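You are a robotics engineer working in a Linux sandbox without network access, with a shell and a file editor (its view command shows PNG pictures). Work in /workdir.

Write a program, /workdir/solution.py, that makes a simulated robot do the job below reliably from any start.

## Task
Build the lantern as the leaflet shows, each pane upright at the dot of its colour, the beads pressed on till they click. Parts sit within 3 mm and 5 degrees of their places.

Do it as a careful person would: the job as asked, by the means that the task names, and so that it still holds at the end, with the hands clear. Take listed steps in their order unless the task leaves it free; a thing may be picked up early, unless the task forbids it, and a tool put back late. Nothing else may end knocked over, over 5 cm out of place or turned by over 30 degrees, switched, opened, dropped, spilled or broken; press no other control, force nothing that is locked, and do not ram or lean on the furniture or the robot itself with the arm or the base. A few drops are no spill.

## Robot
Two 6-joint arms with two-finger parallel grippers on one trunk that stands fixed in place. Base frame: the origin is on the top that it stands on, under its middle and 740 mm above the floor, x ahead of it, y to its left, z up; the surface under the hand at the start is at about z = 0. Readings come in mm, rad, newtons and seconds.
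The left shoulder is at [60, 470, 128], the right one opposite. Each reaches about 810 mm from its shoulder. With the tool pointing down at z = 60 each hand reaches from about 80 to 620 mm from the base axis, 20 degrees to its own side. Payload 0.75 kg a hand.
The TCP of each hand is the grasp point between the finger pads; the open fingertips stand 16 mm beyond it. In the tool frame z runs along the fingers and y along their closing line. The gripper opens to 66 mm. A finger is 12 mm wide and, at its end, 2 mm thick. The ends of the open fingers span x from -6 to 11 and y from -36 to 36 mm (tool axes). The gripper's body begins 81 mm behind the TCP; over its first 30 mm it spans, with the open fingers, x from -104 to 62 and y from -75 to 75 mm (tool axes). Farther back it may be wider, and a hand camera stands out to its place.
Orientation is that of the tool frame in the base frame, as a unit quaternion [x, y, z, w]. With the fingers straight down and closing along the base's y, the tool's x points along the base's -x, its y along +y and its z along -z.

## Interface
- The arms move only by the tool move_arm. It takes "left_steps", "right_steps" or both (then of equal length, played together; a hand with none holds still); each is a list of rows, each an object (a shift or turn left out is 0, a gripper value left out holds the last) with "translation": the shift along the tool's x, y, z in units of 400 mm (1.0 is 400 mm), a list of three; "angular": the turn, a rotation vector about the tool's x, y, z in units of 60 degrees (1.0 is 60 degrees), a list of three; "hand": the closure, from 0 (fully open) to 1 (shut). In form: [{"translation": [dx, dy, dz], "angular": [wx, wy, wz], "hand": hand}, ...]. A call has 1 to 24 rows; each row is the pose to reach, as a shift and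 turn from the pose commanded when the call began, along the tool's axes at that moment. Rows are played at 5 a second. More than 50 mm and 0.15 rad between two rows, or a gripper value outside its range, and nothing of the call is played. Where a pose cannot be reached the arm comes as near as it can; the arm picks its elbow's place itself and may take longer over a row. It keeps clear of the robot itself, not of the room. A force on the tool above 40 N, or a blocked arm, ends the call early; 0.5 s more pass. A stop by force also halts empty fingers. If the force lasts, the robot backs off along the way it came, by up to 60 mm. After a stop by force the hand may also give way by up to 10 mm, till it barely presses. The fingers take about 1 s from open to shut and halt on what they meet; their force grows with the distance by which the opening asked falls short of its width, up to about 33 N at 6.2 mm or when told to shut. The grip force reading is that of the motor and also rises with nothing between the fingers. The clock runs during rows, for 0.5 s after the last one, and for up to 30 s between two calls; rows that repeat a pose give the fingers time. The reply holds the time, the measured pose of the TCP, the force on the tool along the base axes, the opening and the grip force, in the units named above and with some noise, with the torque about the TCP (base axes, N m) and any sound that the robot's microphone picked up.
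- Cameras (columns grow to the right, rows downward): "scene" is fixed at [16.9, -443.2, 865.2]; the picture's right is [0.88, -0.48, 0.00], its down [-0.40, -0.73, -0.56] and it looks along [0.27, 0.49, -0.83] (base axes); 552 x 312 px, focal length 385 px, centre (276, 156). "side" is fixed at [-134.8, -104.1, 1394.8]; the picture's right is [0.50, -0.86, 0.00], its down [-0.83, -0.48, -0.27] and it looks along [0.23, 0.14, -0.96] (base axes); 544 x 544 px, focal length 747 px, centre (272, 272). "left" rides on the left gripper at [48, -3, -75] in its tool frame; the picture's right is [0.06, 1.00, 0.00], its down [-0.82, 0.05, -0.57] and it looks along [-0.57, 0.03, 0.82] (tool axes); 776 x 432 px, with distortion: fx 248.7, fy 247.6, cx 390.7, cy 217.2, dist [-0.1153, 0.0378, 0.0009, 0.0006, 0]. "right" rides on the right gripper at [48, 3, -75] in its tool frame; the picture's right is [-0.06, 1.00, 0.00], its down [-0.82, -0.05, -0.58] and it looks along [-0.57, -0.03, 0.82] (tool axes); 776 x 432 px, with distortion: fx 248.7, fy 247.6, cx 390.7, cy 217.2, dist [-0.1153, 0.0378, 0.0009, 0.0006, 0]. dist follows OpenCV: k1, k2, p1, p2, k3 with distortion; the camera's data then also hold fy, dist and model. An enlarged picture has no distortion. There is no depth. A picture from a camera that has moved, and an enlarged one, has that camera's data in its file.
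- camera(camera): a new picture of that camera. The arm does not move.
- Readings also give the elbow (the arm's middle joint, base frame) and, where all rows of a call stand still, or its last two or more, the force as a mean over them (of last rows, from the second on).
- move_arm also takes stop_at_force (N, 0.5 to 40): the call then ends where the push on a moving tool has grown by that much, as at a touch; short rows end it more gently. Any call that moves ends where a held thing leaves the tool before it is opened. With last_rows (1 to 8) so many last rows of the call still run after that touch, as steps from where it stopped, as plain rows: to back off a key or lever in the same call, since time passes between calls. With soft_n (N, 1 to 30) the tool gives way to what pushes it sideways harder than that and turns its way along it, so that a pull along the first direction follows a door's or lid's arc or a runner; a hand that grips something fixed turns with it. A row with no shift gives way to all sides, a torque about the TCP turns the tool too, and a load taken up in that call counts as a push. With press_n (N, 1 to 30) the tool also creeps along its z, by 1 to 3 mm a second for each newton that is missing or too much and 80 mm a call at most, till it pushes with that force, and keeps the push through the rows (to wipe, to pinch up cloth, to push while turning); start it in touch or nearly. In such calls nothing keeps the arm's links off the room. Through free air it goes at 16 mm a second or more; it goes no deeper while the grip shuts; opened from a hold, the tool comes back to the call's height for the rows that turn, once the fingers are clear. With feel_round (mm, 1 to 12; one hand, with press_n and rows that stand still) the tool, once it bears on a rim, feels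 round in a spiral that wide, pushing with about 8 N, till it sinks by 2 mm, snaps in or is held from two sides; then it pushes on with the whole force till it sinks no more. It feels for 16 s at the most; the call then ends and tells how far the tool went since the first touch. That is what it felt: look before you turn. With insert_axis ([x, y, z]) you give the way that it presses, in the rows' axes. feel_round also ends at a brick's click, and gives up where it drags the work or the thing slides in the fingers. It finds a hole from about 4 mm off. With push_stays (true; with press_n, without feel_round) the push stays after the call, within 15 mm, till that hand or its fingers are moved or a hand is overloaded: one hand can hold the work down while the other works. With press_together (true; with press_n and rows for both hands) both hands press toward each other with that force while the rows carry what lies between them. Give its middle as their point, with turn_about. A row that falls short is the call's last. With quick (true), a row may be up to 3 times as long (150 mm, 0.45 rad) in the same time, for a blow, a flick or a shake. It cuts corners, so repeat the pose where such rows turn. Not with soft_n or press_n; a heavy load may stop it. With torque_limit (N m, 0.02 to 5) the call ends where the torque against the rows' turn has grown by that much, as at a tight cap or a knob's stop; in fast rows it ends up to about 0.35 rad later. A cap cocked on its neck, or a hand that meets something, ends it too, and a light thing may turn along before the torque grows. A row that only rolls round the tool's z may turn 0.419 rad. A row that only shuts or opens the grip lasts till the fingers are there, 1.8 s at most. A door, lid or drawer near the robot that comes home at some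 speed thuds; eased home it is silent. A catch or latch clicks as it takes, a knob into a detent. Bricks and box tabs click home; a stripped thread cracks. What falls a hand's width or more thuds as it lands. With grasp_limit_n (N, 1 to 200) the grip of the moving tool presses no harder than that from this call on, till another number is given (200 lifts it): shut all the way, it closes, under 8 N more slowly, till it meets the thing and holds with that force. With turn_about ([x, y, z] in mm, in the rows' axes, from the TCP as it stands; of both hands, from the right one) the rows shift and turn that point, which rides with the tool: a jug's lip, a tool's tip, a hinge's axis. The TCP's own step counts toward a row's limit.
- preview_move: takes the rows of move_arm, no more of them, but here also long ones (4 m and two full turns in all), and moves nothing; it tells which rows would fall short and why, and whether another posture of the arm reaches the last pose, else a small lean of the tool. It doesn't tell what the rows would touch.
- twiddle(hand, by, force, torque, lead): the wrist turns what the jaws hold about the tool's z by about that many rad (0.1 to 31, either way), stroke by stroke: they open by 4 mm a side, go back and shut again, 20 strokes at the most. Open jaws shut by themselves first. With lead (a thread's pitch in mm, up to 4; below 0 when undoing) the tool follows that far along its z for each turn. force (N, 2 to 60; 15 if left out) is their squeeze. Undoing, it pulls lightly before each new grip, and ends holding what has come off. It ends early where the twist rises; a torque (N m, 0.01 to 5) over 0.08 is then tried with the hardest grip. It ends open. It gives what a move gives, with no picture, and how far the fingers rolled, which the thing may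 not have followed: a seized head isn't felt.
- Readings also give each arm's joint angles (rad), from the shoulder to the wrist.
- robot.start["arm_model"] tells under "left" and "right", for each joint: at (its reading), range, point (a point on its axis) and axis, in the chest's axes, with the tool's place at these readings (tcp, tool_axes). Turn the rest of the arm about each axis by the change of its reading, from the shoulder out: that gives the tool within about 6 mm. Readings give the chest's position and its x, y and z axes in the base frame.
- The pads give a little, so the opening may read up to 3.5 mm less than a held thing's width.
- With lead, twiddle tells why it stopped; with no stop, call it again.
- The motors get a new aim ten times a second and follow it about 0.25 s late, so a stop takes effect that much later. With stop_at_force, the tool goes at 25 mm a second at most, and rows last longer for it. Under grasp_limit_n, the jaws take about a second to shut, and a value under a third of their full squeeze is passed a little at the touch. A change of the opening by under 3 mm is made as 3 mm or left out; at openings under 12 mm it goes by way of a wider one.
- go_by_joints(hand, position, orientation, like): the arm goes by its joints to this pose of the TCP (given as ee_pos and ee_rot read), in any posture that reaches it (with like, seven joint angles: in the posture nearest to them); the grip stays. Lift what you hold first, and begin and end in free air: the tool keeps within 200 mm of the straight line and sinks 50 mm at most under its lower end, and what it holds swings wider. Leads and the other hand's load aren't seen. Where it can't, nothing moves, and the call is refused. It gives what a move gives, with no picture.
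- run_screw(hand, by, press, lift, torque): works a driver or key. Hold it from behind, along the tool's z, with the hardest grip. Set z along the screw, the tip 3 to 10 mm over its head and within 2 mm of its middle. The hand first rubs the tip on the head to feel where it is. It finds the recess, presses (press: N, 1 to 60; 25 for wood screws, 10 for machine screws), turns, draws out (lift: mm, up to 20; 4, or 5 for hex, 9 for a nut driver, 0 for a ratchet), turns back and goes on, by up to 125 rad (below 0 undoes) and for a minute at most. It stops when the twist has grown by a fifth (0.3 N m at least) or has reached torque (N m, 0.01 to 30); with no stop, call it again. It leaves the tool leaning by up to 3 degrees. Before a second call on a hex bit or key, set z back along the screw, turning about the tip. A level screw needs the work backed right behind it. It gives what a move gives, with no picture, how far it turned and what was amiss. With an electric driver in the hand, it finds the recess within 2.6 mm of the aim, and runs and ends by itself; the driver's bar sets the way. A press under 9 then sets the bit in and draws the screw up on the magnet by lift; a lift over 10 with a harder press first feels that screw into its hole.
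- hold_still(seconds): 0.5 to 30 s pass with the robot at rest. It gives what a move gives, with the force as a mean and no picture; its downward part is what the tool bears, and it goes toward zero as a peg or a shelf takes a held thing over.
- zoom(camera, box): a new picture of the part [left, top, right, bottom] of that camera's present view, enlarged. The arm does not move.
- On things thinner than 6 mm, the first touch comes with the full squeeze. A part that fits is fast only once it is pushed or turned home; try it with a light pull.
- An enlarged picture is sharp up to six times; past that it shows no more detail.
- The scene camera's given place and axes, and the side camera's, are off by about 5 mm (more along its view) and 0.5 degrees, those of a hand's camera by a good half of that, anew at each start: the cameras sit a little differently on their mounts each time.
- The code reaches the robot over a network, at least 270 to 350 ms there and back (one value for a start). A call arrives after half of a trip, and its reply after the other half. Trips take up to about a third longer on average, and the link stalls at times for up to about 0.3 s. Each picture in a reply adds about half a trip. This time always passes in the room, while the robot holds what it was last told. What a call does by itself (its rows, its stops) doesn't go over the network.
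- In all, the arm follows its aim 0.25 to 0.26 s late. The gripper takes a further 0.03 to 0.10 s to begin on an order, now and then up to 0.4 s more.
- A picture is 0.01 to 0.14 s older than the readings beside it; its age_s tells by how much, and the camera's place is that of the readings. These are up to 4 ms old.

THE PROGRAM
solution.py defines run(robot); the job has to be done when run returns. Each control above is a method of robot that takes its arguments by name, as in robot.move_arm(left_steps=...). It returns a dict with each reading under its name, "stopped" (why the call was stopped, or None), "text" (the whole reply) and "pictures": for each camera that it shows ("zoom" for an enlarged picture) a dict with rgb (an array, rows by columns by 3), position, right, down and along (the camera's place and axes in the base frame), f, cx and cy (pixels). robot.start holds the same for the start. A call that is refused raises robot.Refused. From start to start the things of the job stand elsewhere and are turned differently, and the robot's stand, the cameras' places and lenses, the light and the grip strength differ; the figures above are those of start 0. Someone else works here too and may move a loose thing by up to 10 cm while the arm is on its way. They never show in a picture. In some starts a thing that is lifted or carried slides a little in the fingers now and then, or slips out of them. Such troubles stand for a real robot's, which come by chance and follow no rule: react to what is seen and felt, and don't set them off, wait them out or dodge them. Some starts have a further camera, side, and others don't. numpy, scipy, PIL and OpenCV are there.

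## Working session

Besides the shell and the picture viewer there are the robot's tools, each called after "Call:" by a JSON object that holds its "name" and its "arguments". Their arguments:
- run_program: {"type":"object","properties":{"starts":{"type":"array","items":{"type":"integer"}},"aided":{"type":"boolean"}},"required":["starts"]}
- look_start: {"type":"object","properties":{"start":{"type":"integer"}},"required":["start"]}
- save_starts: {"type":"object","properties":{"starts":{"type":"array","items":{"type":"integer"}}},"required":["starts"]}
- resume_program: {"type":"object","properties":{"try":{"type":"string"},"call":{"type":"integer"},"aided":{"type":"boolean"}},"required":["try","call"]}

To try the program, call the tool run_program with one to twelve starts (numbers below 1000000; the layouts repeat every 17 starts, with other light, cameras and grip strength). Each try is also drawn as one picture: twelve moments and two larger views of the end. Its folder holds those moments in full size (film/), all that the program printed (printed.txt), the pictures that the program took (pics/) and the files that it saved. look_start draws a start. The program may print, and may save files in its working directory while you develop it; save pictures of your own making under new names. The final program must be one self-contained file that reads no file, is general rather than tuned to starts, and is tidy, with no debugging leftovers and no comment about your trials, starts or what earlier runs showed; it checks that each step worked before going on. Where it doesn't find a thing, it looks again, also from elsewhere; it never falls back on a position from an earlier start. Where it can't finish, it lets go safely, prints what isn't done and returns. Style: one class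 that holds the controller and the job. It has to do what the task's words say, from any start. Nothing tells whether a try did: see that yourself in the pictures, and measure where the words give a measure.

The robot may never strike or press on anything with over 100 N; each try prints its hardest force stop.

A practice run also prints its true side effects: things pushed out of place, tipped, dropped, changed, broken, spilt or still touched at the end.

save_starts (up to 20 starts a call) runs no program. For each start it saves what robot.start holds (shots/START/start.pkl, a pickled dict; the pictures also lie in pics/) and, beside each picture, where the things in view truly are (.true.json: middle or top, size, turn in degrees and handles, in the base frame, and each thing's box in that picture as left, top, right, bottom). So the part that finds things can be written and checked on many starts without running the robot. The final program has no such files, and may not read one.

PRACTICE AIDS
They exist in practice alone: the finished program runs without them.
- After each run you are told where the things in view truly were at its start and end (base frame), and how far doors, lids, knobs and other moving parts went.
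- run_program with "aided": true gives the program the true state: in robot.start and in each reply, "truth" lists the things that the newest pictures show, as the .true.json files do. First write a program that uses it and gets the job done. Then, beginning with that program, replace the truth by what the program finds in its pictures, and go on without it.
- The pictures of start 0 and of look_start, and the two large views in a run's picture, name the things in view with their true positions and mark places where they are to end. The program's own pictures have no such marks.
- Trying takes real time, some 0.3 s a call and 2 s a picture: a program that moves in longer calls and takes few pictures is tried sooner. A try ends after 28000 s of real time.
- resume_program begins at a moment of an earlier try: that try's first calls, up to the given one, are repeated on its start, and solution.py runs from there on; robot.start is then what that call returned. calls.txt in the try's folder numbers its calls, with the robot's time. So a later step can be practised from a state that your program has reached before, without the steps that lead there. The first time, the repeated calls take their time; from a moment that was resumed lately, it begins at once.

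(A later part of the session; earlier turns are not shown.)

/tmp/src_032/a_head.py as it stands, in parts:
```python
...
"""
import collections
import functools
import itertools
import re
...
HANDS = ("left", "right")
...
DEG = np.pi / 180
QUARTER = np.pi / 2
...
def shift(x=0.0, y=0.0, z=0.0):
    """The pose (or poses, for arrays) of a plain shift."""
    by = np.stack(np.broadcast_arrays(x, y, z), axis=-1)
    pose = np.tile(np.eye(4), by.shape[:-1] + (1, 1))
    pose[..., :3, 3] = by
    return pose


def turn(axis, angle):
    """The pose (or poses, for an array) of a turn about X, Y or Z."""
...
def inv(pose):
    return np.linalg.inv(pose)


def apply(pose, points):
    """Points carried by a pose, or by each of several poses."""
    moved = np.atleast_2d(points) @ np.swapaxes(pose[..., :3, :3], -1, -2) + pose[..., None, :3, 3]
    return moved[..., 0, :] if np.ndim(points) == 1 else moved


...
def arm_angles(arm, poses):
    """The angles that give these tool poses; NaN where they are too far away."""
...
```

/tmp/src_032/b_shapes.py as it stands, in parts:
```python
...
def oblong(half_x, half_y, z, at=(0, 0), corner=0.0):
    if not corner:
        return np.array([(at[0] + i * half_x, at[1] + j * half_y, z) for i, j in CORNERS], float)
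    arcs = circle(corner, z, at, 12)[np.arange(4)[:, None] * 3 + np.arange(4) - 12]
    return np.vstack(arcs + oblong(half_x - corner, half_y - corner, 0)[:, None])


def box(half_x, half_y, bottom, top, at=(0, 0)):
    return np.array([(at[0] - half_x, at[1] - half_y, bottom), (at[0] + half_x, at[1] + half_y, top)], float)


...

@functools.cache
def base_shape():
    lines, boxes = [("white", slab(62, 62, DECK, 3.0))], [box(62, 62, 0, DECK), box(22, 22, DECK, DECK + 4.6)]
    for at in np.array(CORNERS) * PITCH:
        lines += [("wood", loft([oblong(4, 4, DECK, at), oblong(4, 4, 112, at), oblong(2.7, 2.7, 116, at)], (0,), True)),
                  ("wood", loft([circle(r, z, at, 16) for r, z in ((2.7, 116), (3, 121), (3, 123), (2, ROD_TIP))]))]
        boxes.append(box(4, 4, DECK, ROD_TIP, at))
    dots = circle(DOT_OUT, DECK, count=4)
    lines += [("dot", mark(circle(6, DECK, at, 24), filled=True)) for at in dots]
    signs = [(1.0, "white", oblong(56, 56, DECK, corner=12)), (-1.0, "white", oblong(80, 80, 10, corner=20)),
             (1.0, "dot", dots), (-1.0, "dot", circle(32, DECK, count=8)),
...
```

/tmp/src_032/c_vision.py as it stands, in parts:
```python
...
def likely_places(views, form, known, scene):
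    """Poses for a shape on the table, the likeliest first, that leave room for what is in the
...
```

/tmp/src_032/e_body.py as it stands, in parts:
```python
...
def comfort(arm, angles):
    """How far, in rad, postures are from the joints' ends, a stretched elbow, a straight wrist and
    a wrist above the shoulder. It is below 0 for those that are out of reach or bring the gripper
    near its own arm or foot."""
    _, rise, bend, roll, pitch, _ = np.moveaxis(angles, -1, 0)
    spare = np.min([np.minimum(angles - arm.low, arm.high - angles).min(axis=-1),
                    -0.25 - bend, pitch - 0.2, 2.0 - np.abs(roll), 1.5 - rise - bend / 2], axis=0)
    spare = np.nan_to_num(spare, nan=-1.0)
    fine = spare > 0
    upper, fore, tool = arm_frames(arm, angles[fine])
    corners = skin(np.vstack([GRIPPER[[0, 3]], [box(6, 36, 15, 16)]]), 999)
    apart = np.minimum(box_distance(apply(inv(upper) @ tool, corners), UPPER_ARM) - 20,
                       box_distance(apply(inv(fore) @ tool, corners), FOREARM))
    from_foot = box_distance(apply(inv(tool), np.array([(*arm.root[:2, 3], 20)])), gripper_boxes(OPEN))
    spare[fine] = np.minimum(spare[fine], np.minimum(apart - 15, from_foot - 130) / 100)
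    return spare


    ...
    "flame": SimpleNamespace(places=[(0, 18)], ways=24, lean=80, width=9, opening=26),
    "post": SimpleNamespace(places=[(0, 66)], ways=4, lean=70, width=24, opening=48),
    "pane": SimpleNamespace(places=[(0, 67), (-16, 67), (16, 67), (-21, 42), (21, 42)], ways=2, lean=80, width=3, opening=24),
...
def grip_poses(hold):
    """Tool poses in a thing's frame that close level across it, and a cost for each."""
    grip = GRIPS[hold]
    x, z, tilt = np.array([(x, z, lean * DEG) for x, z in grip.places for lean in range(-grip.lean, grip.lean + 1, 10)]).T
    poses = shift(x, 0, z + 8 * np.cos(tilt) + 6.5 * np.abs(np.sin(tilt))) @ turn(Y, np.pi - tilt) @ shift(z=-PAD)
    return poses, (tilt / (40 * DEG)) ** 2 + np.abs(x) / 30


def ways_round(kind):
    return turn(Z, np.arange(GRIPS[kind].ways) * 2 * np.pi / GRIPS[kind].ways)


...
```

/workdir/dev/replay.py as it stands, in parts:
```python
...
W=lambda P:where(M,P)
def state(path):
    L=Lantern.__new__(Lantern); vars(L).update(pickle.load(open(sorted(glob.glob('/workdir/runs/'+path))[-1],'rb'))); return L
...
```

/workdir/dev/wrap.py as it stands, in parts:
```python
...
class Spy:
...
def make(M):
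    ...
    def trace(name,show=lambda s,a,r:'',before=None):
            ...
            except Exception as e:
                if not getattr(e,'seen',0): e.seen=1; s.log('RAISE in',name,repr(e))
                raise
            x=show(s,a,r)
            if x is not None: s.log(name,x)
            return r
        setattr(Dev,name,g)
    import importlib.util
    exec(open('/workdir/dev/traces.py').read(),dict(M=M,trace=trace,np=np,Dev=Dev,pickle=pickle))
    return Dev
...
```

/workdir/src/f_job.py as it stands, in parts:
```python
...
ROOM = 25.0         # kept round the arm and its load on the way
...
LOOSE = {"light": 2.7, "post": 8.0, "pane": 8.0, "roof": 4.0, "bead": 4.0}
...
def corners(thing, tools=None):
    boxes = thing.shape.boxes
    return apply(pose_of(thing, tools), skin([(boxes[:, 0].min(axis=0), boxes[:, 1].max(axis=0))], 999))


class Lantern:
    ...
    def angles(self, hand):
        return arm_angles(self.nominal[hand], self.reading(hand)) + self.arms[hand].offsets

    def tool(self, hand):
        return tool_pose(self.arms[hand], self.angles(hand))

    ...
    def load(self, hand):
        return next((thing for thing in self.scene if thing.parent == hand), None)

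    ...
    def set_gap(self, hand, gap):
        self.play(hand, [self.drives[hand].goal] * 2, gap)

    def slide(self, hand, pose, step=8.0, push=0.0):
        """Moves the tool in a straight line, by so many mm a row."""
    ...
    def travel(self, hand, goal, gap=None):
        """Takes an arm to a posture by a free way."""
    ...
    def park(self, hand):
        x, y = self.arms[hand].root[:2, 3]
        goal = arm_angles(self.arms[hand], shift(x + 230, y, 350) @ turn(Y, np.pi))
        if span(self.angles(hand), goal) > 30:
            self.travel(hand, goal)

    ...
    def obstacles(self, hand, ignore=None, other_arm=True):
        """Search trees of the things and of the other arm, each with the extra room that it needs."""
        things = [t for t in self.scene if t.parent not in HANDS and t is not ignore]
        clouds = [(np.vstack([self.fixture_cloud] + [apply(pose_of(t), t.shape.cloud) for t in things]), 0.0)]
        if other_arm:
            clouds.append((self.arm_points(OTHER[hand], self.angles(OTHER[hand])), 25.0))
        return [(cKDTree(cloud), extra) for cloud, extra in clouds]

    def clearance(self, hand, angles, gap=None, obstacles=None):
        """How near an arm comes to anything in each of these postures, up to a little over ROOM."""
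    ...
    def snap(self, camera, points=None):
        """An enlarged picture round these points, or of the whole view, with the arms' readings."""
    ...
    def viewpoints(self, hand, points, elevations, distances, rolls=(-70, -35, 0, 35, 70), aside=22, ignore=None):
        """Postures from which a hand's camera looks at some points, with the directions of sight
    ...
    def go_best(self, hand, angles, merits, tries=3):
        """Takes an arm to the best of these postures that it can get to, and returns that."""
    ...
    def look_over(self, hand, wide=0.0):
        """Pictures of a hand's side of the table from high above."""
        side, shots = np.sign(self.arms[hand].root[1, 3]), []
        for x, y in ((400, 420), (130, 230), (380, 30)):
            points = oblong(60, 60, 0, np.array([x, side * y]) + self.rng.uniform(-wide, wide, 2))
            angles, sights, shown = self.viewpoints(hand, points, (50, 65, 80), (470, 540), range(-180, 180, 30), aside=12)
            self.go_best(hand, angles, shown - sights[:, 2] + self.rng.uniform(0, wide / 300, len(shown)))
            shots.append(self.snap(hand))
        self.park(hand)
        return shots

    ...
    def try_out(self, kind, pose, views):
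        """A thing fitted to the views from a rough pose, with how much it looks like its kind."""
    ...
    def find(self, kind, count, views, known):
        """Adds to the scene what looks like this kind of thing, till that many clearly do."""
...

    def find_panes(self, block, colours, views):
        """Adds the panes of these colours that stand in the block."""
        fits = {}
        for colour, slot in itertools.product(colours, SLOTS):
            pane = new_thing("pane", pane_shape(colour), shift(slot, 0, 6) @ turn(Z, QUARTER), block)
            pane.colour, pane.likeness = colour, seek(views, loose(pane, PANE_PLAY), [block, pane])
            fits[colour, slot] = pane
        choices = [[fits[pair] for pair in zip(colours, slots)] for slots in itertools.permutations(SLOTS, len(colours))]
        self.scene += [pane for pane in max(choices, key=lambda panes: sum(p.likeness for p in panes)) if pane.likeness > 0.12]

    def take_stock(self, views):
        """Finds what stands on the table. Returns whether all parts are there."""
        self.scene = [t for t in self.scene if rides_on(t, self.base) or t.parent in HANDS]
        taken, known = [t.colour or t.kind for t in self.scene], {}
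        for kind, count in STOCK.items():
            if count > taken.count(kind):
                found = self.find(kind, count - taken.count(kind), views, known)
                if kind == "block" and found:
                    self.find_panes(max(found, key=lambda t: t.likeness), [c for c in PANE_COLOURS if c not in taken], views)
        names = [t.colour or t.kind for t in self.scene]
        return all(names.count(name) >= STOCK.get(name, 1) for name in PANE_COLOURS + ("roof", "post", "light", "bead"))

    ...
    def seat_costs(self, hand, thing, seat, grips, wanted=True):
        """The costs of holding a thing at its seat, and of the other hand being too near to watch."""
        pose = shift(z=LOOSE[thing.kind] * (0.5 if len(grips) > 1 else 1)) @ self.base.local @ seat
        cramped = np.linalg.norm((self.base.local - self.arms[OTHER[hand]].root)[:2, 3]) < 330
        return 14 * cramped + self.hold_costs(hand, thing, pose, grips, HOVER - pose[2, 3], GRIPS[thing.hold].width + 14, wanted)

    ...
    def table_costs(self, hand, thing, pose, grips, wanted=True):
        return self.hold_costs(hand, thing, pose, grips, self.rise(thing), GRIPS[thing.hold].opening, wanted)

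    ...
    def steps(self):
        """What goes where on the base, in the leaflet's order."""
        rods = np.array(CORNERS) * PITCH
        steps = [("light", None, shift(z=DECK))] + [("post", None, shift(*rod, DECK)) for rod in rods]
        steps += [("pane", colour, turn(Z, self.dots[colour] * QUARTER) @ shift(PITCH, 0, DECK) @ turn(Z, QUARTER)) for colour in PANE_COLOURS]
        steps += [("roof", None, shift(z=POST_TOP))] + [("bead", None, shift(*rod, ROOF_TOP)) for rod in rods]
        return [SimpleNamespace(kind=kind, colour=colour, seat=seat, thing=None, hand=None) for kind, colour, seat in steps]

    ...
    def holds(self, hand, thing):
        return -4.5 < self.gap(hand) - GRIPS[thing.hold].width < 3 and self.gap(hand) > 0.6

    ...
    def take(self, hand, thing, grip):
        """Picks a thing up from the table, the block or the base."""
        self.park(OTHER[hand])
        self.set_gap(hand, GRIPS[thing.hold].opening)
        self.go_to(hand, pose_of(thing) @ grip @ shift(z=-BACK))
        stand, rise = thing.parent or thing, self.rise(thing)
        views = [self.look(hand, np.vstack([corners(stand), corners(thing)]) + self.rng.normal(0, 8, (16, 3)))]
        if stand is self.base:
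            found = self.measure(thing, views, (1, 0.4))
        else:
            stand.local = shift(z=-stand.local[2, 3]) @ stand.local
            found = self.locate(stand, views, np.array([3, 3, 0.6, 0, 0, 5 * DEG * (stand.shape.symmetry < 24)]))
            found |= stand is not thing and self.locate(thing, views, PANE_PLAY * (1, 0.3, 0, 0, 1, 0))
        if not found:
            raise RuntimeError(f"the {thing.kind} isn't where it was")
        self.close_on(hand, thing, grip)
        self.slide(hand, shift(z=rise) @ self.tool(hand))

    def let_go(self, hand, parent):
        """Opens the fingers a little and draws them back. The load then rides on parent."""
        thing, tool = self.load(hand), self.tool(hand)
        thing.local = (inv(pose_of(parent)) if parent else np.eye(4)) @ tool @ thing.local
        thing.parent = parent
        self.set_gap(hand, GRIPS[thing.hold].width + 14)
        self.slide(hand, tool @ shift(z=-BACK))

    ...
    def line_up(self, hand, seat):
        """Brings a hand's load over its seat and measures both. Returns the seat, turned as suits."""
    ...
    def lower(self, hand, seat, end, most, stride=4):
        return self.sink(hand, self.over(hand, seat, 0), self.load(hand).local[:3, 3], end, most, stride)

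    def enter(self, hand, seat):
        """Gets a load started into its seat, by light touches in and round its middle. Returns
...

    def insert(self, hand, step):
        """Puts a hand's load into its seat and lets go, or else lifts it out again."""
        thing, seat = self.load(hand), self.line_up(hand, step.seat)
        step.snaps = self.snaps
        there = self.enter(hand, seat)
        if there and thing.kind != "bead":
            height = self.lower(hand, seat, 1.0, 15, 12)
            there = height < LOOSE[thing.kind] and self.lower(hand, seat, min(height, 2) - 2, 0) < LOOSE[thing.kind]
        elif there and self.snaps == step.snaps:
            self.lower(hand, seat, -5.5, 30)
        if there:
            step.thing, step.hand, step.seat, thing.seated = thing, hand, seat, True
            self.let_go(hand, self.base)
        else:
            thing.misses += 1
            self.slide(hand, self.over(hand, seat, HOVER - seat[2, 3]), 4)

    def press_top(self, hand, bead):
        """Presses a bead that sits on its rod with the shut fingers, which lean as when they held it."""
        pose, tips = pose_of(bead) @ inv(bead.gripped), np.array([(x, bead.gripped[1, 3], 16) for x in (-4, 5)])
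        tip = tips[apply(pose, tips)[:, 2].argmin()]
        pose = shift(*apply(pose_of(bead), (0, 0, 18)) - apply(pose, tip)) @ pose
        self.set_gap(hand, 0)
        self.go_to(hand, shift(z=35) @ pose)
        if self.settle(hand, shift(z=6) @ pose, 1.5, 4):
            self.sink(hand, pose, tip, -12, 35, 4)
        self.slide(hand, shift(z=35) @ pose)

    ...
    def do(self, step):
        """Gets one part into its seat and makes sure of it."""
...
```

```bash
cd /workdir; dev/lg 026_start2 . 150 | awk '$1>=895 && $1<=960' | sed -E 's/ (ro|pa|po|li|ba|be)[0-9]+\/[0-9]+//g' | head -30; dev/lg 032_start37 'close_on|hand_over|handed|locate pane' 120 | sed -n '8,34p'; dev/lg 032_start24 'choose|set$|CHECKPOINT set|enter|insert' 100 | head -20
```

```text
895 locate bead True gain 0.48 (-44.2 -40.9 117.3|0.4 -0.4 -164.3)
895 insert True
895 CHECKPOINT fit_bead real 1922 cpu 94
895 choose bead left at (283.6 -113.5 0|0 0 0) tilt 20
900 locate bead True gain 0.53 (284.1 -113.1 0|0 0 0)
903 close_on gap 15.2 force 28.6 (-7.7 0 19.9|-116.2 116.0 -21.1)
904 CHECKPOINT took_bead real 1935 cpu 95
914 measure True part (-2.1 -0.4 1.7|-0.1 -0.9 0.1) base (-3.5 1.8 0|0 0 -3.6) be45
914 CHECKPOINT lined real 1960 cpu 97
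917 measure True part (0.2 0 -0.2|0 0 0) base (0 -0.3 0|0 0 -0.1) [4.8, -1.5, -0.5
918 poise 2.3 (-1.1 1.5 7.1|0.4 0.1 -0.3) F 4 -2 3
919 poise 0.8 (0.4 0.2 9.0|0 -0.2 0.2) F 4 -4 3
920 poise 0.7 (0 0.7 9.7|0 0 0.1) F 5 -3 3
921 NOTE move_arm stopped in row 5 (left hand): the held thing left the tool; the commanded pose is now the measured one ['heard: thud', 'stopped in r
921 sink 0.5 0 (0.4 2.6 2.0|0.1 0.3 -0.3) F -1 0 3
923 measure False part (0 0 0|0 0 0) base (0 0 0|0 0 0) [4.8, -1.5, -0.5, 4.1]
924 insert False
933 measure False part (0 0 0|0 0 0) base (0 0 0|0 0 0) [4.
933 measure False part (0 0 0|0 0 0) base (0 0 0|0 0 0) [4
933 RAISE in line_up RuntimeError("the bead or the base isn't where it should be")
933 CHECKPOINT trouble real 1996 cpu 100
950 follow_base (333.4 187.3 0|0 0 -1.1)
950 find leaflet 0.35@518,162
950 find block 0.74@373,-118
950 find_panes 
950 find bead 0.29@365,-1
950 take_stock True
950 CHECKPOINT recovered real 2022 cpu 106
950 choose bead left at (364.7 -1.0 0|0 0 0) tilt 10
954 locate bead True gain 0.62 (364.1 0.2 0|0 0 0)
452 close_on gap 1.8 force 28.9 (-25.4 0 80.0|-177.2 -0.1 -30.8)
499 locate pane True gain 0.79 pa86/204 (24.9 -0.5 6.0|1.1 1.1 90.0)
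502 close_on gap 1.8 force 28.8 (-17.4 0 62.0|-169.3 -0.2 -60.8)
512 locate pane True gain 0.72 pa84/326 (-18.3 0.9 62.2|-169.6 -0.2 -60.0)
516 locate pane True gain 0.76 pa83/173 (-18.1 -0.4 63.0|-169.4 -0.3 -59.4)
521 close_on gap 1.8 force 29.3 (-37.1 0 76.6|0.6 140.1 -0.1)
523 CHECKPOINT handed real 941 cpu 47
532 locate pane True gain 0.50 pa91/416 (-39.2 -1.3 75.1|0 140.2 0.6)
537 locate pane True gain 0.91 pa90/200 (-39.7 -1.3 74.8|1.1 140.7 0.2)
541 close_on gap 1.8 force 28.9 (-40.6 0 45.7|-147.3 0 -103.0)
543 CHECKPOINT handed real 993 cpu 48
552 locate pane True gain 0.76 pa92/375 (-42.0 0.3 43.7|-147.7 0.3 -102.5)
555 locate pane True gain 0.89 pa72/109 (-41.8 -1.9 44.1|-147.4 -0.9 -102.0)
559 close_on gap 1.8 force 28.2 (-25.2 0 80.4|0 160.1 0.2)
561 CHECKPOINT handed real 1037 cpu 49
612 locate pane True gain 0.88 pa93/231 (-25.7 0.1 6.0|-1.9 -1.9 90.0)
615 close_on gap 1.8 force 28.6 (-14.1 0 83.3|0.2 170.0 0.1)
658 locate pane True gain 0.61 pa75/189 (75.6 -0.7 6.0|-2.1 -2.1 90.0)
662 close_on gap 1.8 force 29.0 (14.5 0 81.2|-0.1 -169.7 -0.5)
706 close_on gap 33.2 force 28.5 (-7.1 0 27.0|-116.4 116.5 -20.8)
754 close_on gap 17.1 force 28.8 (-0.5 0 20.0|-151.7 87.3 -12.8)
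818 close_on gap 16.8 force 29.1 (-1.0 0 21.1|0.1 170.0 0.8)
861 close_on gap 16.8 force 28.6 (-3.4 0 19.8|170.5 45.8 14.7)
900 close_on gap 16.8 force 29.2 (-4.5 0 20.2|20.6 159.0 3.6)
63 choose light left at (336.0 45.8 0|0 0 0) tilt 0
82 CHECKPOINT set real 144 cpu 12
82 choose light right at (198.8 -1.1 0|0 0 14.7) tilt 0
116 enter True
121 insert True
123 choose post left at (154.6 99.4 0|0 0 21.9) tilt 30
141 RAISE in enter RuntimeError('a pose is out of reach')
170 CHECKPOINT set real 307 cpu 22
170 choose post right at (137.2 -1.7 0|0 0 114.7) tilt 10
184 CHECKPOINT set real 335 cpu 23
184 choose post right at (140.2 2.5 0|0 0 -24.7) tilt 30
212 enter True
228 insert True
230 choose post right at (274.1 -165.5 0|0 0 87.6) tilt 20
302 enter True
320 insert True
322 choose post right at (324.0 157.2 0|0 0 118.4) tilt 50
355 enter True
370 insert True
372 choose post right at (383.6 143.7 0|0 0 59.3) tilt 50
```

```bash
cd /workdir; python3 - <<'E'
def sub(f,a,b):
    s=open(f).read(); assert s.count(a)==1,(f,a,s.count(a)); open(f,'w').write(s.replace(a,b))
f='src/f_job.py'
sub(f,'''            self.go_best(hand, angles, shown - sights[:, 2] + self.rng.uniform(0, wide / 300, len(shown)))
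            shots.append(self.snap(hand))
''','''            if np.any(self.clearance(hand, angles[::5]) > ROOM):
                self.go_best(hand, angles, shown - sights[:, 2] + self.rng.uniform(0, wide / 300, len(shown)))
                shots.append(self.snap(hand))
''') if 0 else None
sub(f,'''            self.go_best(hand, angles, shown - sights[:, 2] + self.rng.uniform(0, wide / 300, len(shown)))
            shots.append(self.snap(hand))
''','''            with contextlib.suppress(RuntimeError):
                self.go_best(hand, angles, shown - sights[:, 2] + self.rng.uniform(0, wide / 300, len(shown)))
            shots.append(self.snap(hand))
''')
sub('src/a_head.py','import collections\n','import collections\nimport contextlib\n')
s=open(f).read()
i=s.index('    def insert('); j=s.index('    def press_top(')
s=s[:i]+'''    def push_home(self, hand, seat):
        """Gets a load into its seat from above. Returns whether it may be let go."""
        thing, snaps = self.load(hand), self.snaps
        if not self.enter(hand, seat):
            return False
        if thing.kind == "bead":
            if self.snaps == snaps:
                self.lower(hand, seat, -5.5, 30)
            return True
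        height = self.lower(hand, seat, 1.0, 15, 12)
        return height < LOOSE[thing.kind] and self.lower(hand, seat, min(height, 2) - 2, 0) < LOOSE[thing.kind]

    def insert(self, hand, step):
        """Puts a hand's load into its seat and lets go, or else lifts it out again."""
        thing, seat = self.load(hand), self.line_up(hand, step.seat)
        step.snaps, top = self.snaps, self.tool(hand)[2, 3]
        try:
            if self.push_home(hand, seat) or not self.holds(hand, thing):
                step.thing, step.hand, step.seat, thing.seated = thing, hand, seat, True
                self.let_go(hand, self.base)
        finally:
            if self.load(hand):
                thing.misses += 1
                self.slide(hand, shift(z=top - self.tool(hand)[2, 3]) @ self.tool(hand), 4)

'''+s[j:]
open(f,'w').write(s)
E
cat > /tmp/a.py <<'E'
import sys; sys.path.insert(0,'/workdir/dev')
from replay import *
L=state('032_start24/ck_0148_tr*')
for hand in HANDS:
  side=np.sign(L.arms[hand].root[1, 3])
  for x, y in ((400, 420), (130, 230), (380, 30)):
    o=[]
    for dx,dy in ((0,0),(70,70),(-70,70),(-70,-70),(70,-70)):
        a,s,sh=L.viewpoints(hand,oblong(60,60,0,np.array([x+dx,side*(y+dy)])),(50, 65, 80), (470, 540), range(-180, 180, 30), aside=12); o.append((len(a),int((L.clearance(hand,a)>ROOM).sum()) if len(a) else 0))
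    print(hand,x,y,o)
print(W(L.tool('left')),W(L.tool('right')),L.barred)
E
python3 /tmp/a.py
```

```text
left 400 420 [(49, 49), (64, 64), (11, 11), (27, 27), (67, 67)]
left 130 230 [(5, 5), (1, 1), (0, 0), (27, 27), (45, 45)]
left 380 30 [(101, 100), (98, 98), (80, 80), (96, 94), (72, 72)]
right 400 420 [(60, 60), (74, 74), (34, 34), (46, 46), (68, 68)]
right 130 230 [(20, 20), (9, 9), (0, 0), (41, 41), (52, 52)]
right 380 30 [(102, 101), (102, 102), (84, 84), (102, 101), (72, 72)]
(369.6 412.2 388.0|-87.3 -154.6 -17.0) (290.6 -471.6 350.0|-0.1 -179.9 0.4) {'left': [], 'right': []}
```

```bash
cd /workdir; cat > /tmp/a.py <<'E'
import sys; sys.path.insert(0,'/workdir/dev')
from replay import *
L=state('032_start24/ck_0148_tr*'); hand='left'
for (x,y),el in (((130,230),(50,65,80)),((130,230),(40,50,65,80)),((160,220),(50,65,80)),((160,220),(40,50,65,80))):
    o=[]
    for dx,dy in ((0,0),(70,70),(-70,70),(-70,-70),(70,-70),(-30,30)):
        a,s,sh=L.viewpoints(hand,oblong(60,60,0,np.array([x+dx,(y+dy)])),el, (470, 540), range(-180, 180, 30), aside=12); o.append((len(a),round(-s[:,2].min(initial=0),2)))
    print(x,y,str(o).replace('np.float64',''))
a,s,sh=L.viewpoints(hand,oblong(60,60,0,np.array([130,230])),(50,65,80), (470, 540), range(-180, 180, 30), aside=12); print(a,comfort(L.arms[hand],a))
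E
python3 /tmp/a.py; sed -i 's/, 1.5 - rise - bend \/ 2\]/, 9.5 - rise - bend \/ 2]/' src/e_body.py; python3 /tmp/a.py | head -4; sed -i 's/, 9.5 - rise - bend \/ 2\]/, 1.5 - rise - bend \/ 2]/' src/e_body.py; grep -n "rise - bend" src/e_body.py
```

```text
130 230 [(5, (0.98)), (1, (0.98)), (0, (-0.0)), (27, (0.98)), (45, (0.98)), (0, (-0.0))]
130 230 [(5, (0.98)), (1, (0.98)), (0, (-0.0)), (27, (0.98)), (45, (0.98)), (0, (-0.0))]
160 220 [(11, (0.98)), (6, (0.98)), (0, (-0.0)), (33, (0.98)), (49, (0.98)), (2, (0.98))]
160 220 [(11, (0.98)), (6, (0.98)), (0, (-0.0)), (33, (0.98)), (49, (0.98)), (2, (0.98))]
[[-0.78  1.79 -1.27 -0.32  2.1  -0.92]
 [-0.96  1.78 -1.24 -0.23  2.1  -0.8 ]
 [-1.59  1.79 -1.24  0.22  2.09  0.86]
 [-1.17  1.75 -1.2  -0.13  2.11 -0.7 ]
 [-1.78  1.8  -1.27  0.31  2.08  0.98]] [0.12 0.12 0.11 0.1  0.12]
130 230 [(9, (0.98)), (3, (0.98)), (0, (-0.0)), (28, (0.98)), (49, (0.98)), (0, (-0.0))]
130 230 [(9, (0.98)), (3, (0.98)), (0, (-0.0)), (28, (0.98)), (49, (0.98)), (0, (-0.0))]
160 220 [(15, (0.98)), (10, (0.98)), (0, (-0.0)), (36, (0.98)), (50, (0.98)), (4, (0.98))]
160 220 [(15, (0.98)), (10, (0.98)), (0, (-0.0)), (36, (0.98)), (50, (0.98)), (4, (0.98))]
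58:                    -0.25 - bend, pitch - 0.2, 2.0 - np.abs(roll), 1.5 - rise - bend / 2], axis=0)
```

```bash
cd /workdir; python3 - <<'E'
def sub(f,a,b):
    s=open(f).read(); assert s.count(a)==1,(f,a,s.count(a)); open(f,'w').write(s.replace(a,b))
f='src/f_job.py'
sub(f,'(400, 420), (130, 230), (380, 30)','(400, 420), (145, 220), (380, 30)')
sub('src/e_body.py','"post": SimpleNamespace(places=[(0, 66)]','"post": SimpleNamespace(places=[(0, 66), (-4, 66)]')
sub('src/b_shapes.py','''@functools.cache
def roof_shape():''','''@functools.cache
def fallen_post_shape():
    """What shows a post that lies on its side, along x."""
    signs = [(1.0, "brown", np.array([(x, y, 16) for x in (-36, -12, 12, 36) for y in (-4, 4)])),
             (-0.7, "brown", oblong(62, 30, 12, corner=25)), (0.3, "table", oblong(66, 36, 0, corner=25))]
    return SimpleNamespace(signs=signs, symmetry=2, boxes=np.array([box(45, 12, 0, 24)]))


@functools.cache
def roof_shape():''')
sub(f,'''    def find_panes(self''','''    def find_fallen(self, views, known):
        """Adds the posts that clearly lie on their sides, each with its top toward the nearer
        shoulder. Returns how many there are."""
        for count, pose in enumerate(likely_places(views, fallen_post_shape(), known, self.scene)):
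            shoulder = min(apply(inv(pose), [arm.root[:3, 3] for arm in self.arms.values()]), key=np.linalg.norm)
            post = self.try_out("post", pose @ shift(z=12) @ turn(Y, np.copysign(QUARTER, shoulder[X])) @ shift(z=-45), views)
            if post.likeness < 0.25:
                return count
            self.scene.append(post)

    def find_panes(self''')
sub(f,'''            if count > taken.count(kind):
                found = self.find(kind, count - taken.count(kind), views, known)
''','''            count -= taken.count(kind)
            if count > 0 and kind == "post":
                count -= self.find_fallen(views, known)
            if count > 0:
                found = self.find(kind, count, views, known)
''')
sub(f,"stand.local = shift(z=-stand.local[2, 3]) @ stand.local","stand.local = shift(z=-corners(stand)[:, 2].min()) @ stand.local")
open('dev/traces.py','a').write("trace('find_fallen',lambda s,a,r:f'{r} '+' '.join(f'{t.likeness:.2f}@{W(t.local)}' for t in s.scene[len(s.scene)-r:]))\ntrace('try_out',lambda s,a,r:f'{r.likeness:.2f} {W(r.local)}' if abs(r.local[2,2])<.5 else None)\n")
E
ls runs/032_start34/ck* | grep took | sed 's/.*ck_//' | tr '\n' ' '
cat > dev/drop.py <<'E'
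import sys,glob; sys.path[:0]=['/workdir/src','/workdir/dev']
import f_job as M, wrap as Wr
from f_job import *
def drop(robot,ck,first,count,x,y,z,tilt):
    L=Wr.make(M)(robot,glob.glob('/workdir/runs/'+ck)[0]); L.reply=robot.start
    hand=next(h for h in HANDS if L.load(h)); thing=L.load(hand)
    poses=shift(x,y,z)@turn(Z,np.arange(12)*30*DEG)@turn(Y,tilt*DEG)@inv(thing.local)
    a=arm_angles(L.arms[hand],poses); L.travel(hand,a[comfort(L.arms[hand],a).argmax()]); L.set_gap(hand,50)
    for step in L.steps()[first:first+count]: L.do(step)
    for h in HANDS: L.park(h)
E
cat > solution.py <<'E'
import sys; sys.path[:0]=['/workdir/src','/workdir/dev']
from drop import drop
def run(robot):
    drop(robot,'032_start34/ck_0117_took_post*',1,1,200,200,50,30)
E
```

```text
0072_took_light.pkl 0115_took_post.pkl 0160_took_post.pkl 0204_took_post.pkl 0254_took_post.pkl 0297_took_pane.pkl 0344_took_pane.pkl 0390_took_pane.pkl 0461_took_pane.pkl 0527_took_roof.pkl 0566_took_bead.pkl 0606_took_bead.pkl 0647_took_bead.pkl 0689_took_bead.pkl 
```

```bash
cd /workdir; sed -i 's/ck_0117/ck_0115/' solution.py
```

```text
(no output)
```

Call:
{"name": "resume_program", "arguments": {"try": "032_start34", "call": 115}}

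```text
start 34: the program ran to its end; ended at 385 s after 64 calls; force stops 0; side effects: none; picture: runs/034_start34/film.png
truly, at the start (base frame, mm): lantern base middle [320.0, 52.0, 62.0], turned 156.0 degrees; battery tea light middle [261.0, 355.0, 18.0], turned 102.0 degrees; grooved post middle [165.0, 96.0, 45.0], turned -75.0 degrees; grooved post middle [85.0, 229.0, 45.0], turned 174.0 degrees; grooved post middle [268.0, 280.0, 45.0], turned 59.0 degrees; grooved post middle [344.0, 208.0, 45.0], turned -125.0 degrees; lantern pane middle [238.0, -161.0, 51.0], turned -5.0 degrees; lantern pane middle [228.0, -263.0, 51.0], turned -5.0 degrees; lantern pane middle [242.0, -114.0, 51.0], turned -5.0 degrees; lantern pane middle [233.0, -214.0, 51.0], turned -5.0 degrees; lantern roof middle [357.0, 515.0, 21.0], turned 36.0 degrees; cap bead middle [140.0, 6.0, 9.0], turned -158.0 degrees; cap bead middle [86.0, -159.0, 9.0], turned -105.0 degrees; cap bead middle [124.0, -33.0, 9.0], turned -102.0 degrees; cap bead middle [193.0, -39.0, 9.0], turned -4.0 degrees; slotted block middle [235.0, -187.0, 11.0], turned -95.0 degrees
truly, at the end (base frame, mm): lantern base middle [319.0, 53.0, 62.0], turned 156.0 degrees; battery tea light middle [320.0, 54.0, 38.0], turned -70.0 degrees; grooved post middle [165.0, 96.0, 45.0], turned -75.0 degrees; grooved post middle [247.0, 157.0, 12.0], turned -71.0 degrees; grooved post middle [298.0, 109.0, 65.0], turned 156.0 degrees; grooved post middle [344.0, 208.0, 45.0], turned -125.0 degrees; lantern pane middle [238.0, -161.0, 51.0], turned -5.0 degrees; lantern pane middle [228.0, -263.0, 51.0], turned -5.0 degrees; lantern pane middle [242.0, -114.0, 51.0], turned -5.0 degrees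; lantern pane middle [233.0, -214.0, 51.0], turned -5.0 degrees; lantern roof middle [357.0, 515.0, 21.0], turned 36.0 degrees; cap bead middle [140.0, 6.0, 9.0], turned -158.0 degrees; cap bead middle [86.0, -159.0, 9.0], turned -105.0 degrees; cap bead middle [124.0, -33.0, 9.0], turned -102.0 degrees; cap bead middle [193.0, -39.0, 9.0], turned -4.0 degrees; glue stick lid middle [600.0, 610.0, 76.0], turned -40.0 degrees
Looking again, as the post has left the fingers.
```

```bash
cd /workdir; dev/lg 034_start34 'find|try_out|choose' 150; sed -i 's/,1,1,200,200,50,30/,1,4,200,200,50,30/' solution.py
```

```text
135 find leaflet 0.32@467,-2
135 find block 0.40@234,-187
135 find_panes green:0.38 blue:0.41 red:0.56 yellow:0.72
135 find roof 0.41@351,519
135 try_out 0.68 (257.4 114.8 12.0|-83.4 59.0 83.4)
135 try_out 0.08 (151.5 49.2 12.0|-63.1 73.0 63.1)
135 find_fallen 1 0.68@(257.4 114.8 12.0|-83.4 59.0 83.4)
135 find post 0.57@263,281 0.63@339,209 0.63@161,96
135 find bead 0.45@191,-40 0.47@136,5 0.43@121,-35 0.39@85,-160
135 choose post left at (262.6 280.8 0|0 0 59.4) tilt 10
```

Call:
{"name": "resume_program", "arguments": {"try": "032_start34", "call": 115}}

```text
start 34: the program crashed; ended at 788 s after 251 calls; force stops 0; side effects: none; picture: runs/035_start34/film.png
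truly, at the start (base frame, mm): lantern base middle [320.0, 52.0, 62.0], turned 156.0 degrees; battery tea light middle [261.0, 355.0, 18.0], turned 102.0 degrees; grooved post middle [165.0, 96.0, 45.0], turned -75.0 degrees; grooved post middle [85.0, 229.0, 45.0], turned 174.0 degrees; grooved post middle [268.0, 280.0, 45.0], turned 59.0 degrees; grooved post middle [344.0, 208.0, 45.0], turned -125.0 degrees; lantern pane middle [238.0, -161.0, 51.0], turned -5.0 degrees; lantern pane middle [228.0, -263.0, 51.0], turned -5.0 degrees; lantern pane middle [242.0, -114.0, 51.0], turned -5.0 degrees; lantern pane middle [233.0, -214.0, 51.0], turned -5.0 degrees; lantern roof middle [357.0, 515.0, 21.0], turned 36.0 degrees; cap bead middle [140.0, 6.0, 9.0], turned -158.0 degrees; cap bead middle [86.0, -159.0, 9.0], turned -105.0 degrees; cap bead middle [124.0, -33.0, 9.0], turned -102.0 degrees; cap bead middle [193.0, -39.0, 9.0], turned -4.0 degrees; slotted block middle [235.0, -187.0, 11.0], turned -95.0 degrees
truly, at the end (base frame, mm): lantern base middle [319.0, 54.0, 62.0], turned 155.0 degrees; battery tea light middle [320.0, 54.0, 38.0], turned -70.0 degrees; grooved post middle [340.0, -2.0, 65.0], turned 155.0 degrees; grooved post middle [244.0, 144.0, 12.0], turned 28.0 degrees; grooved post middle [298.0, 109.0, 65.0], turned 66.0 degrees; grooved post middle [263.0, 33.0, 65.0], turned -25.0 degrees; lantern pane middle [238.0, -161.0, 51.0], turned -5.0 degrees; lantern pane middle [228.0, -263.0, 51.0], turned -5.0 degrees; lantern pane middle [242.0, -114.0, 51.0], turned -5.0 degrees; lantern pane middle [233.0, -214.0, 51.0], turned -5.0 degrees; lantern roof middle [357.0, 515.0, 21.0], turned 36.0 degrees; cap bead middle [140.0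, 6.0, 9.0], turned -158.0 degrees; cap bead middle [86.0, -159.0, 9.0], turned -105.0 degrees; cap bead middle [124.0, -33.0, 9.0], turned -102.0 degrees; cap bead middle [193.0, -39.0, 9.0], turned -4.0 degrees; slotted block middle [235.0, -187.0, 11.0], turned -95.0 degrees
Looking again, as the post has left the fingers.
Looking again, as no hand can bring a post to its place.
Looking again, as no hand can bring a post to its place.
Looking again, as no hand can bring a post to its place.
Looking again, as no hand can bring a post to its place.
Looking again, as no hand can bring a post to its place.
Looking again, as no hand can bring a post to its place.
Traceback (most recent call last):
  File "solution.py", line 4, in run
    drop(robot,'032_start34/ck_0115_took_post*',1,4,200,200,50,30)
    ~~~~^^^^^^^^^^^^^^^^^^^^^^^^^^^^^^^^^^^^^^^^^^^^^^^^^^^^^^^^^^
  File "/workdir/dev/drop.py", line 9, in drop
    for step in L.steps()[first:first+count]: L.do(step)
                                              ~~~~^^^^^^
  File "/workdir/dev/wrap.py", line 40, in g
    try: r=f(s,*a,**k)
           ~^^^^^^^^^^
  File "/workdir/src/f_job.py", line 993, in do
    self.advance(step)
    ~~~~~~~~~~~~^^^^^^
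  File "/workdir/dev/wrap.py", line 40, in g
    try: r=f(s,*a,**k)
           ~^^^^^^^^^^
  File "/workdir/src/f_job.py", line 960, in advance
    hand = next((hand for hand in HANDS if self.load(hand)), None) or self.fetch(step)
                                                                      ~~~~~~~~~~^^^^^^
  File "/workdir/src/f_job.py", line 954, in fetch
    thing, hand, grip = self.choose(spare, step.seat)
                        ~~~~~~~~~~~^^^^^^^^^^^^^^^^^^
  File "/workdir/dev/wrap.py", line 40, in g
    try: r=f(s,*a,**k)
           ~^^^^^^^^^^
  File "/workdir/src/f_job.py", line 636, in choose
    raise RuntimeError(f"no hand can bring a {things[0].kind} to its place")
RuntimeError: no hand can bring a post to its place
```

```bash
cd /workdir; dev/lg 035_start34 'find_f|choose' 150 | head -8; cat > /tmp/a.py <<'E'
import sys; sys.path.insert(0,'/workdir/dev')
from replay import *
L=state('035_start34/ck_*fit_post*')
st=L.steps()[4]
grips,extras=grip_poses('post')
th=[t for t in L.scene if t.kind=='post' and not t.seated][0]; print(th.local)
g=GRIPS['post']; names=[(p[0],l) for p in g.places for l in range(-g.lean,g.lean+1,10)]
for flip in (np.eye(4),shift(z=45)@turn(Y,np.pi)@shift(z=-45)):
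  for h in HANDS:
    a=L.table_costs(h,th,th.local@flip,grips).min(axis=0); b=L.seat_costs(h,th,st.seat,grips).min(axis=0)
    print(h,[(names[i],round(a[i],1)) for i in np.flatnonzero(np.isfinite(a))],'\n   seat',[names[i] for i in np.flatnonzero(np.isfinite(b))])
    tools=th.local@flip@ways_round('post')[:,None]@grips; an=arm_angles(L.arms[h],tools); c=comfort(L.arms[h],an)
    for w,i in zip(*np.nonzero(c>0)):
        if names[i][0]: print('    ',w,names[i],c[w,i].round(2),L.clearance(h,an[w,i][None],48,L.obstacles(h,th,False)).round(1),end='')
    print()
E
python3 /tmp/a.py | sed 's/np.float64//g'
```

```text
135 find_fallen 1 0.69@(260.7 105.1 12.0|-89.4 53.6 89.4)
135 choose post left at (262.4 281.0 0|0 0 60.2) tilt 10
180 choose post left at (339.1 209.2 0|0 0 56.1) tilt 10
224 choose post left at (160.8 95.6 0|0 0 104.4) tilt 20
271 RAISE in choose RuntimeError('no hand can bring a post to its place')
290 find_fallen 1 0.71@(260.8 106.5 12.0|-89.4 53.6 89.4)
290 RAISE in choose RuntimeError('no hand can bring a post to its place')
305 find_fallen 1 0.68@(261.3 105.1 12.0|-89.6 53.5 89.6)
[[ -0.    -0.88  -0.47 260.75]
 [  0.    -0.47   0.88 105.12]
 [ -1.     0.     0.    12.  ]
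 [  0.     0.     0.     1.  ]]
left [((0, -70), (6.1))] 
   seat [(0, -60), (0, -50), (0, -40), (0, -30), (0, -20), (0, -10), (0, 0), (0, 10), (-4, -60), (-4, -50), (-4, -40), (-4, -30), (-4, -20), (-4, -10), (-4, 0), (-4, 10)]
     1 (-4, -70) 0.05 [-63.]     1 (-4, -60) 0.02 [-63.]     1 (-4, 40) 0.04 [-63.]     1 (-4, 50) 0.0 [-63.]     2 (-4, -70) 0.17 [-1.7]     3 (-4, -70) 0.05 [-63.]     3 (-4, -60) 0.03 [-63.]     3 (-4, 40) 0.05 [-63.]     3 (-4, 50) 0.01 [-63.]
right [] 
   seat [(0, -50), (0, -40), (0, -30), (0, 30), (-4, -50), (-4, -40), (-4, -30), (-4, 30)]

left [] 
   seat [(0, -60), (0, -50), (0, -40), (0, -30), (0, -20), (0, -10), (0, 0), (0, 10), (-4, -60), (-4, -50), (-4, -40), (-4, -30), (-4, -20), (-4, -10), (-4, 0), (-4, 10)]
     1 (-4, 70) 0.03 [-63.]     2 (-4, 40) 0.16 [-2.]     2 (-4, 50) 0.17 [0.]     2 (-4, 60) 0.13 [0.]     2 (-4, 70) 0.09 [0.]     3 (-4, 70) 0.03 [-63.]
right [] 
   seat [(0, -50), (0, -40), (0, -30), (0, 30), (-4, -50), (-4, -40), (-4, -30), (-4, 30)]
     0 (-4, -70) 0.01 [-1.7]     0 (-4, -60) 0.01 [-2.2]     0 (-4, -50) 0.06 [-2.3]     0 (-4, -40) 0.09 [-2.1]     0 (-4, -30) 0.04 [-10.4]     0 (-4, -10) 0.03 [-42.2]     0 (-4, 0) 0.05 [-56.]     1 (-4, 0) 0.06 [-63.]     1 (-4, 10) 0.05 [-63.]     2 (-4, 0) 0.05 [-88.]     2 (-4, 30) 0.03 [-26.1]     2 (-4, 40) 0.11 [-2.]     2 (-4, 50) 0.14 [0.]     2 (-4, 60) 0.13 [0.]     2 (-4, 70) 0.15 [0.]     3 (-4, -10) 0.02 [-63.]     3 (-4, 0) 0.09 [-63.]
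```

```bash
cd /workdir && ls && wc -l src/*.py && cat solution.py && cat dev/stub.py
```

```text
dev
m1.png
m2.png
m3.png
mont.py
pics
runs
shots
solution.py
src
start0
truth_all.txt
  131 src/a_head.py
  196 src/b_shapes.py
  307 src/c_vision.py
   40 src/d_calib.py
  141 src/e_body.py
 1036 src/f_job.py
 1851 total
import sys; sys.path[:0]=['/workdir/src','/workdir/dev']
from drop import drop
def run(robot):
    drop(robot,'032_start34/ck_0115_took_post*',1,4,200,200,50,30)
import sys; sys.path[:0]=['/workdir/src','/workdir/dev']
import f_job as M, wrap as Wr
def run(robot):
    Wr.make(M)(robot).build()
```

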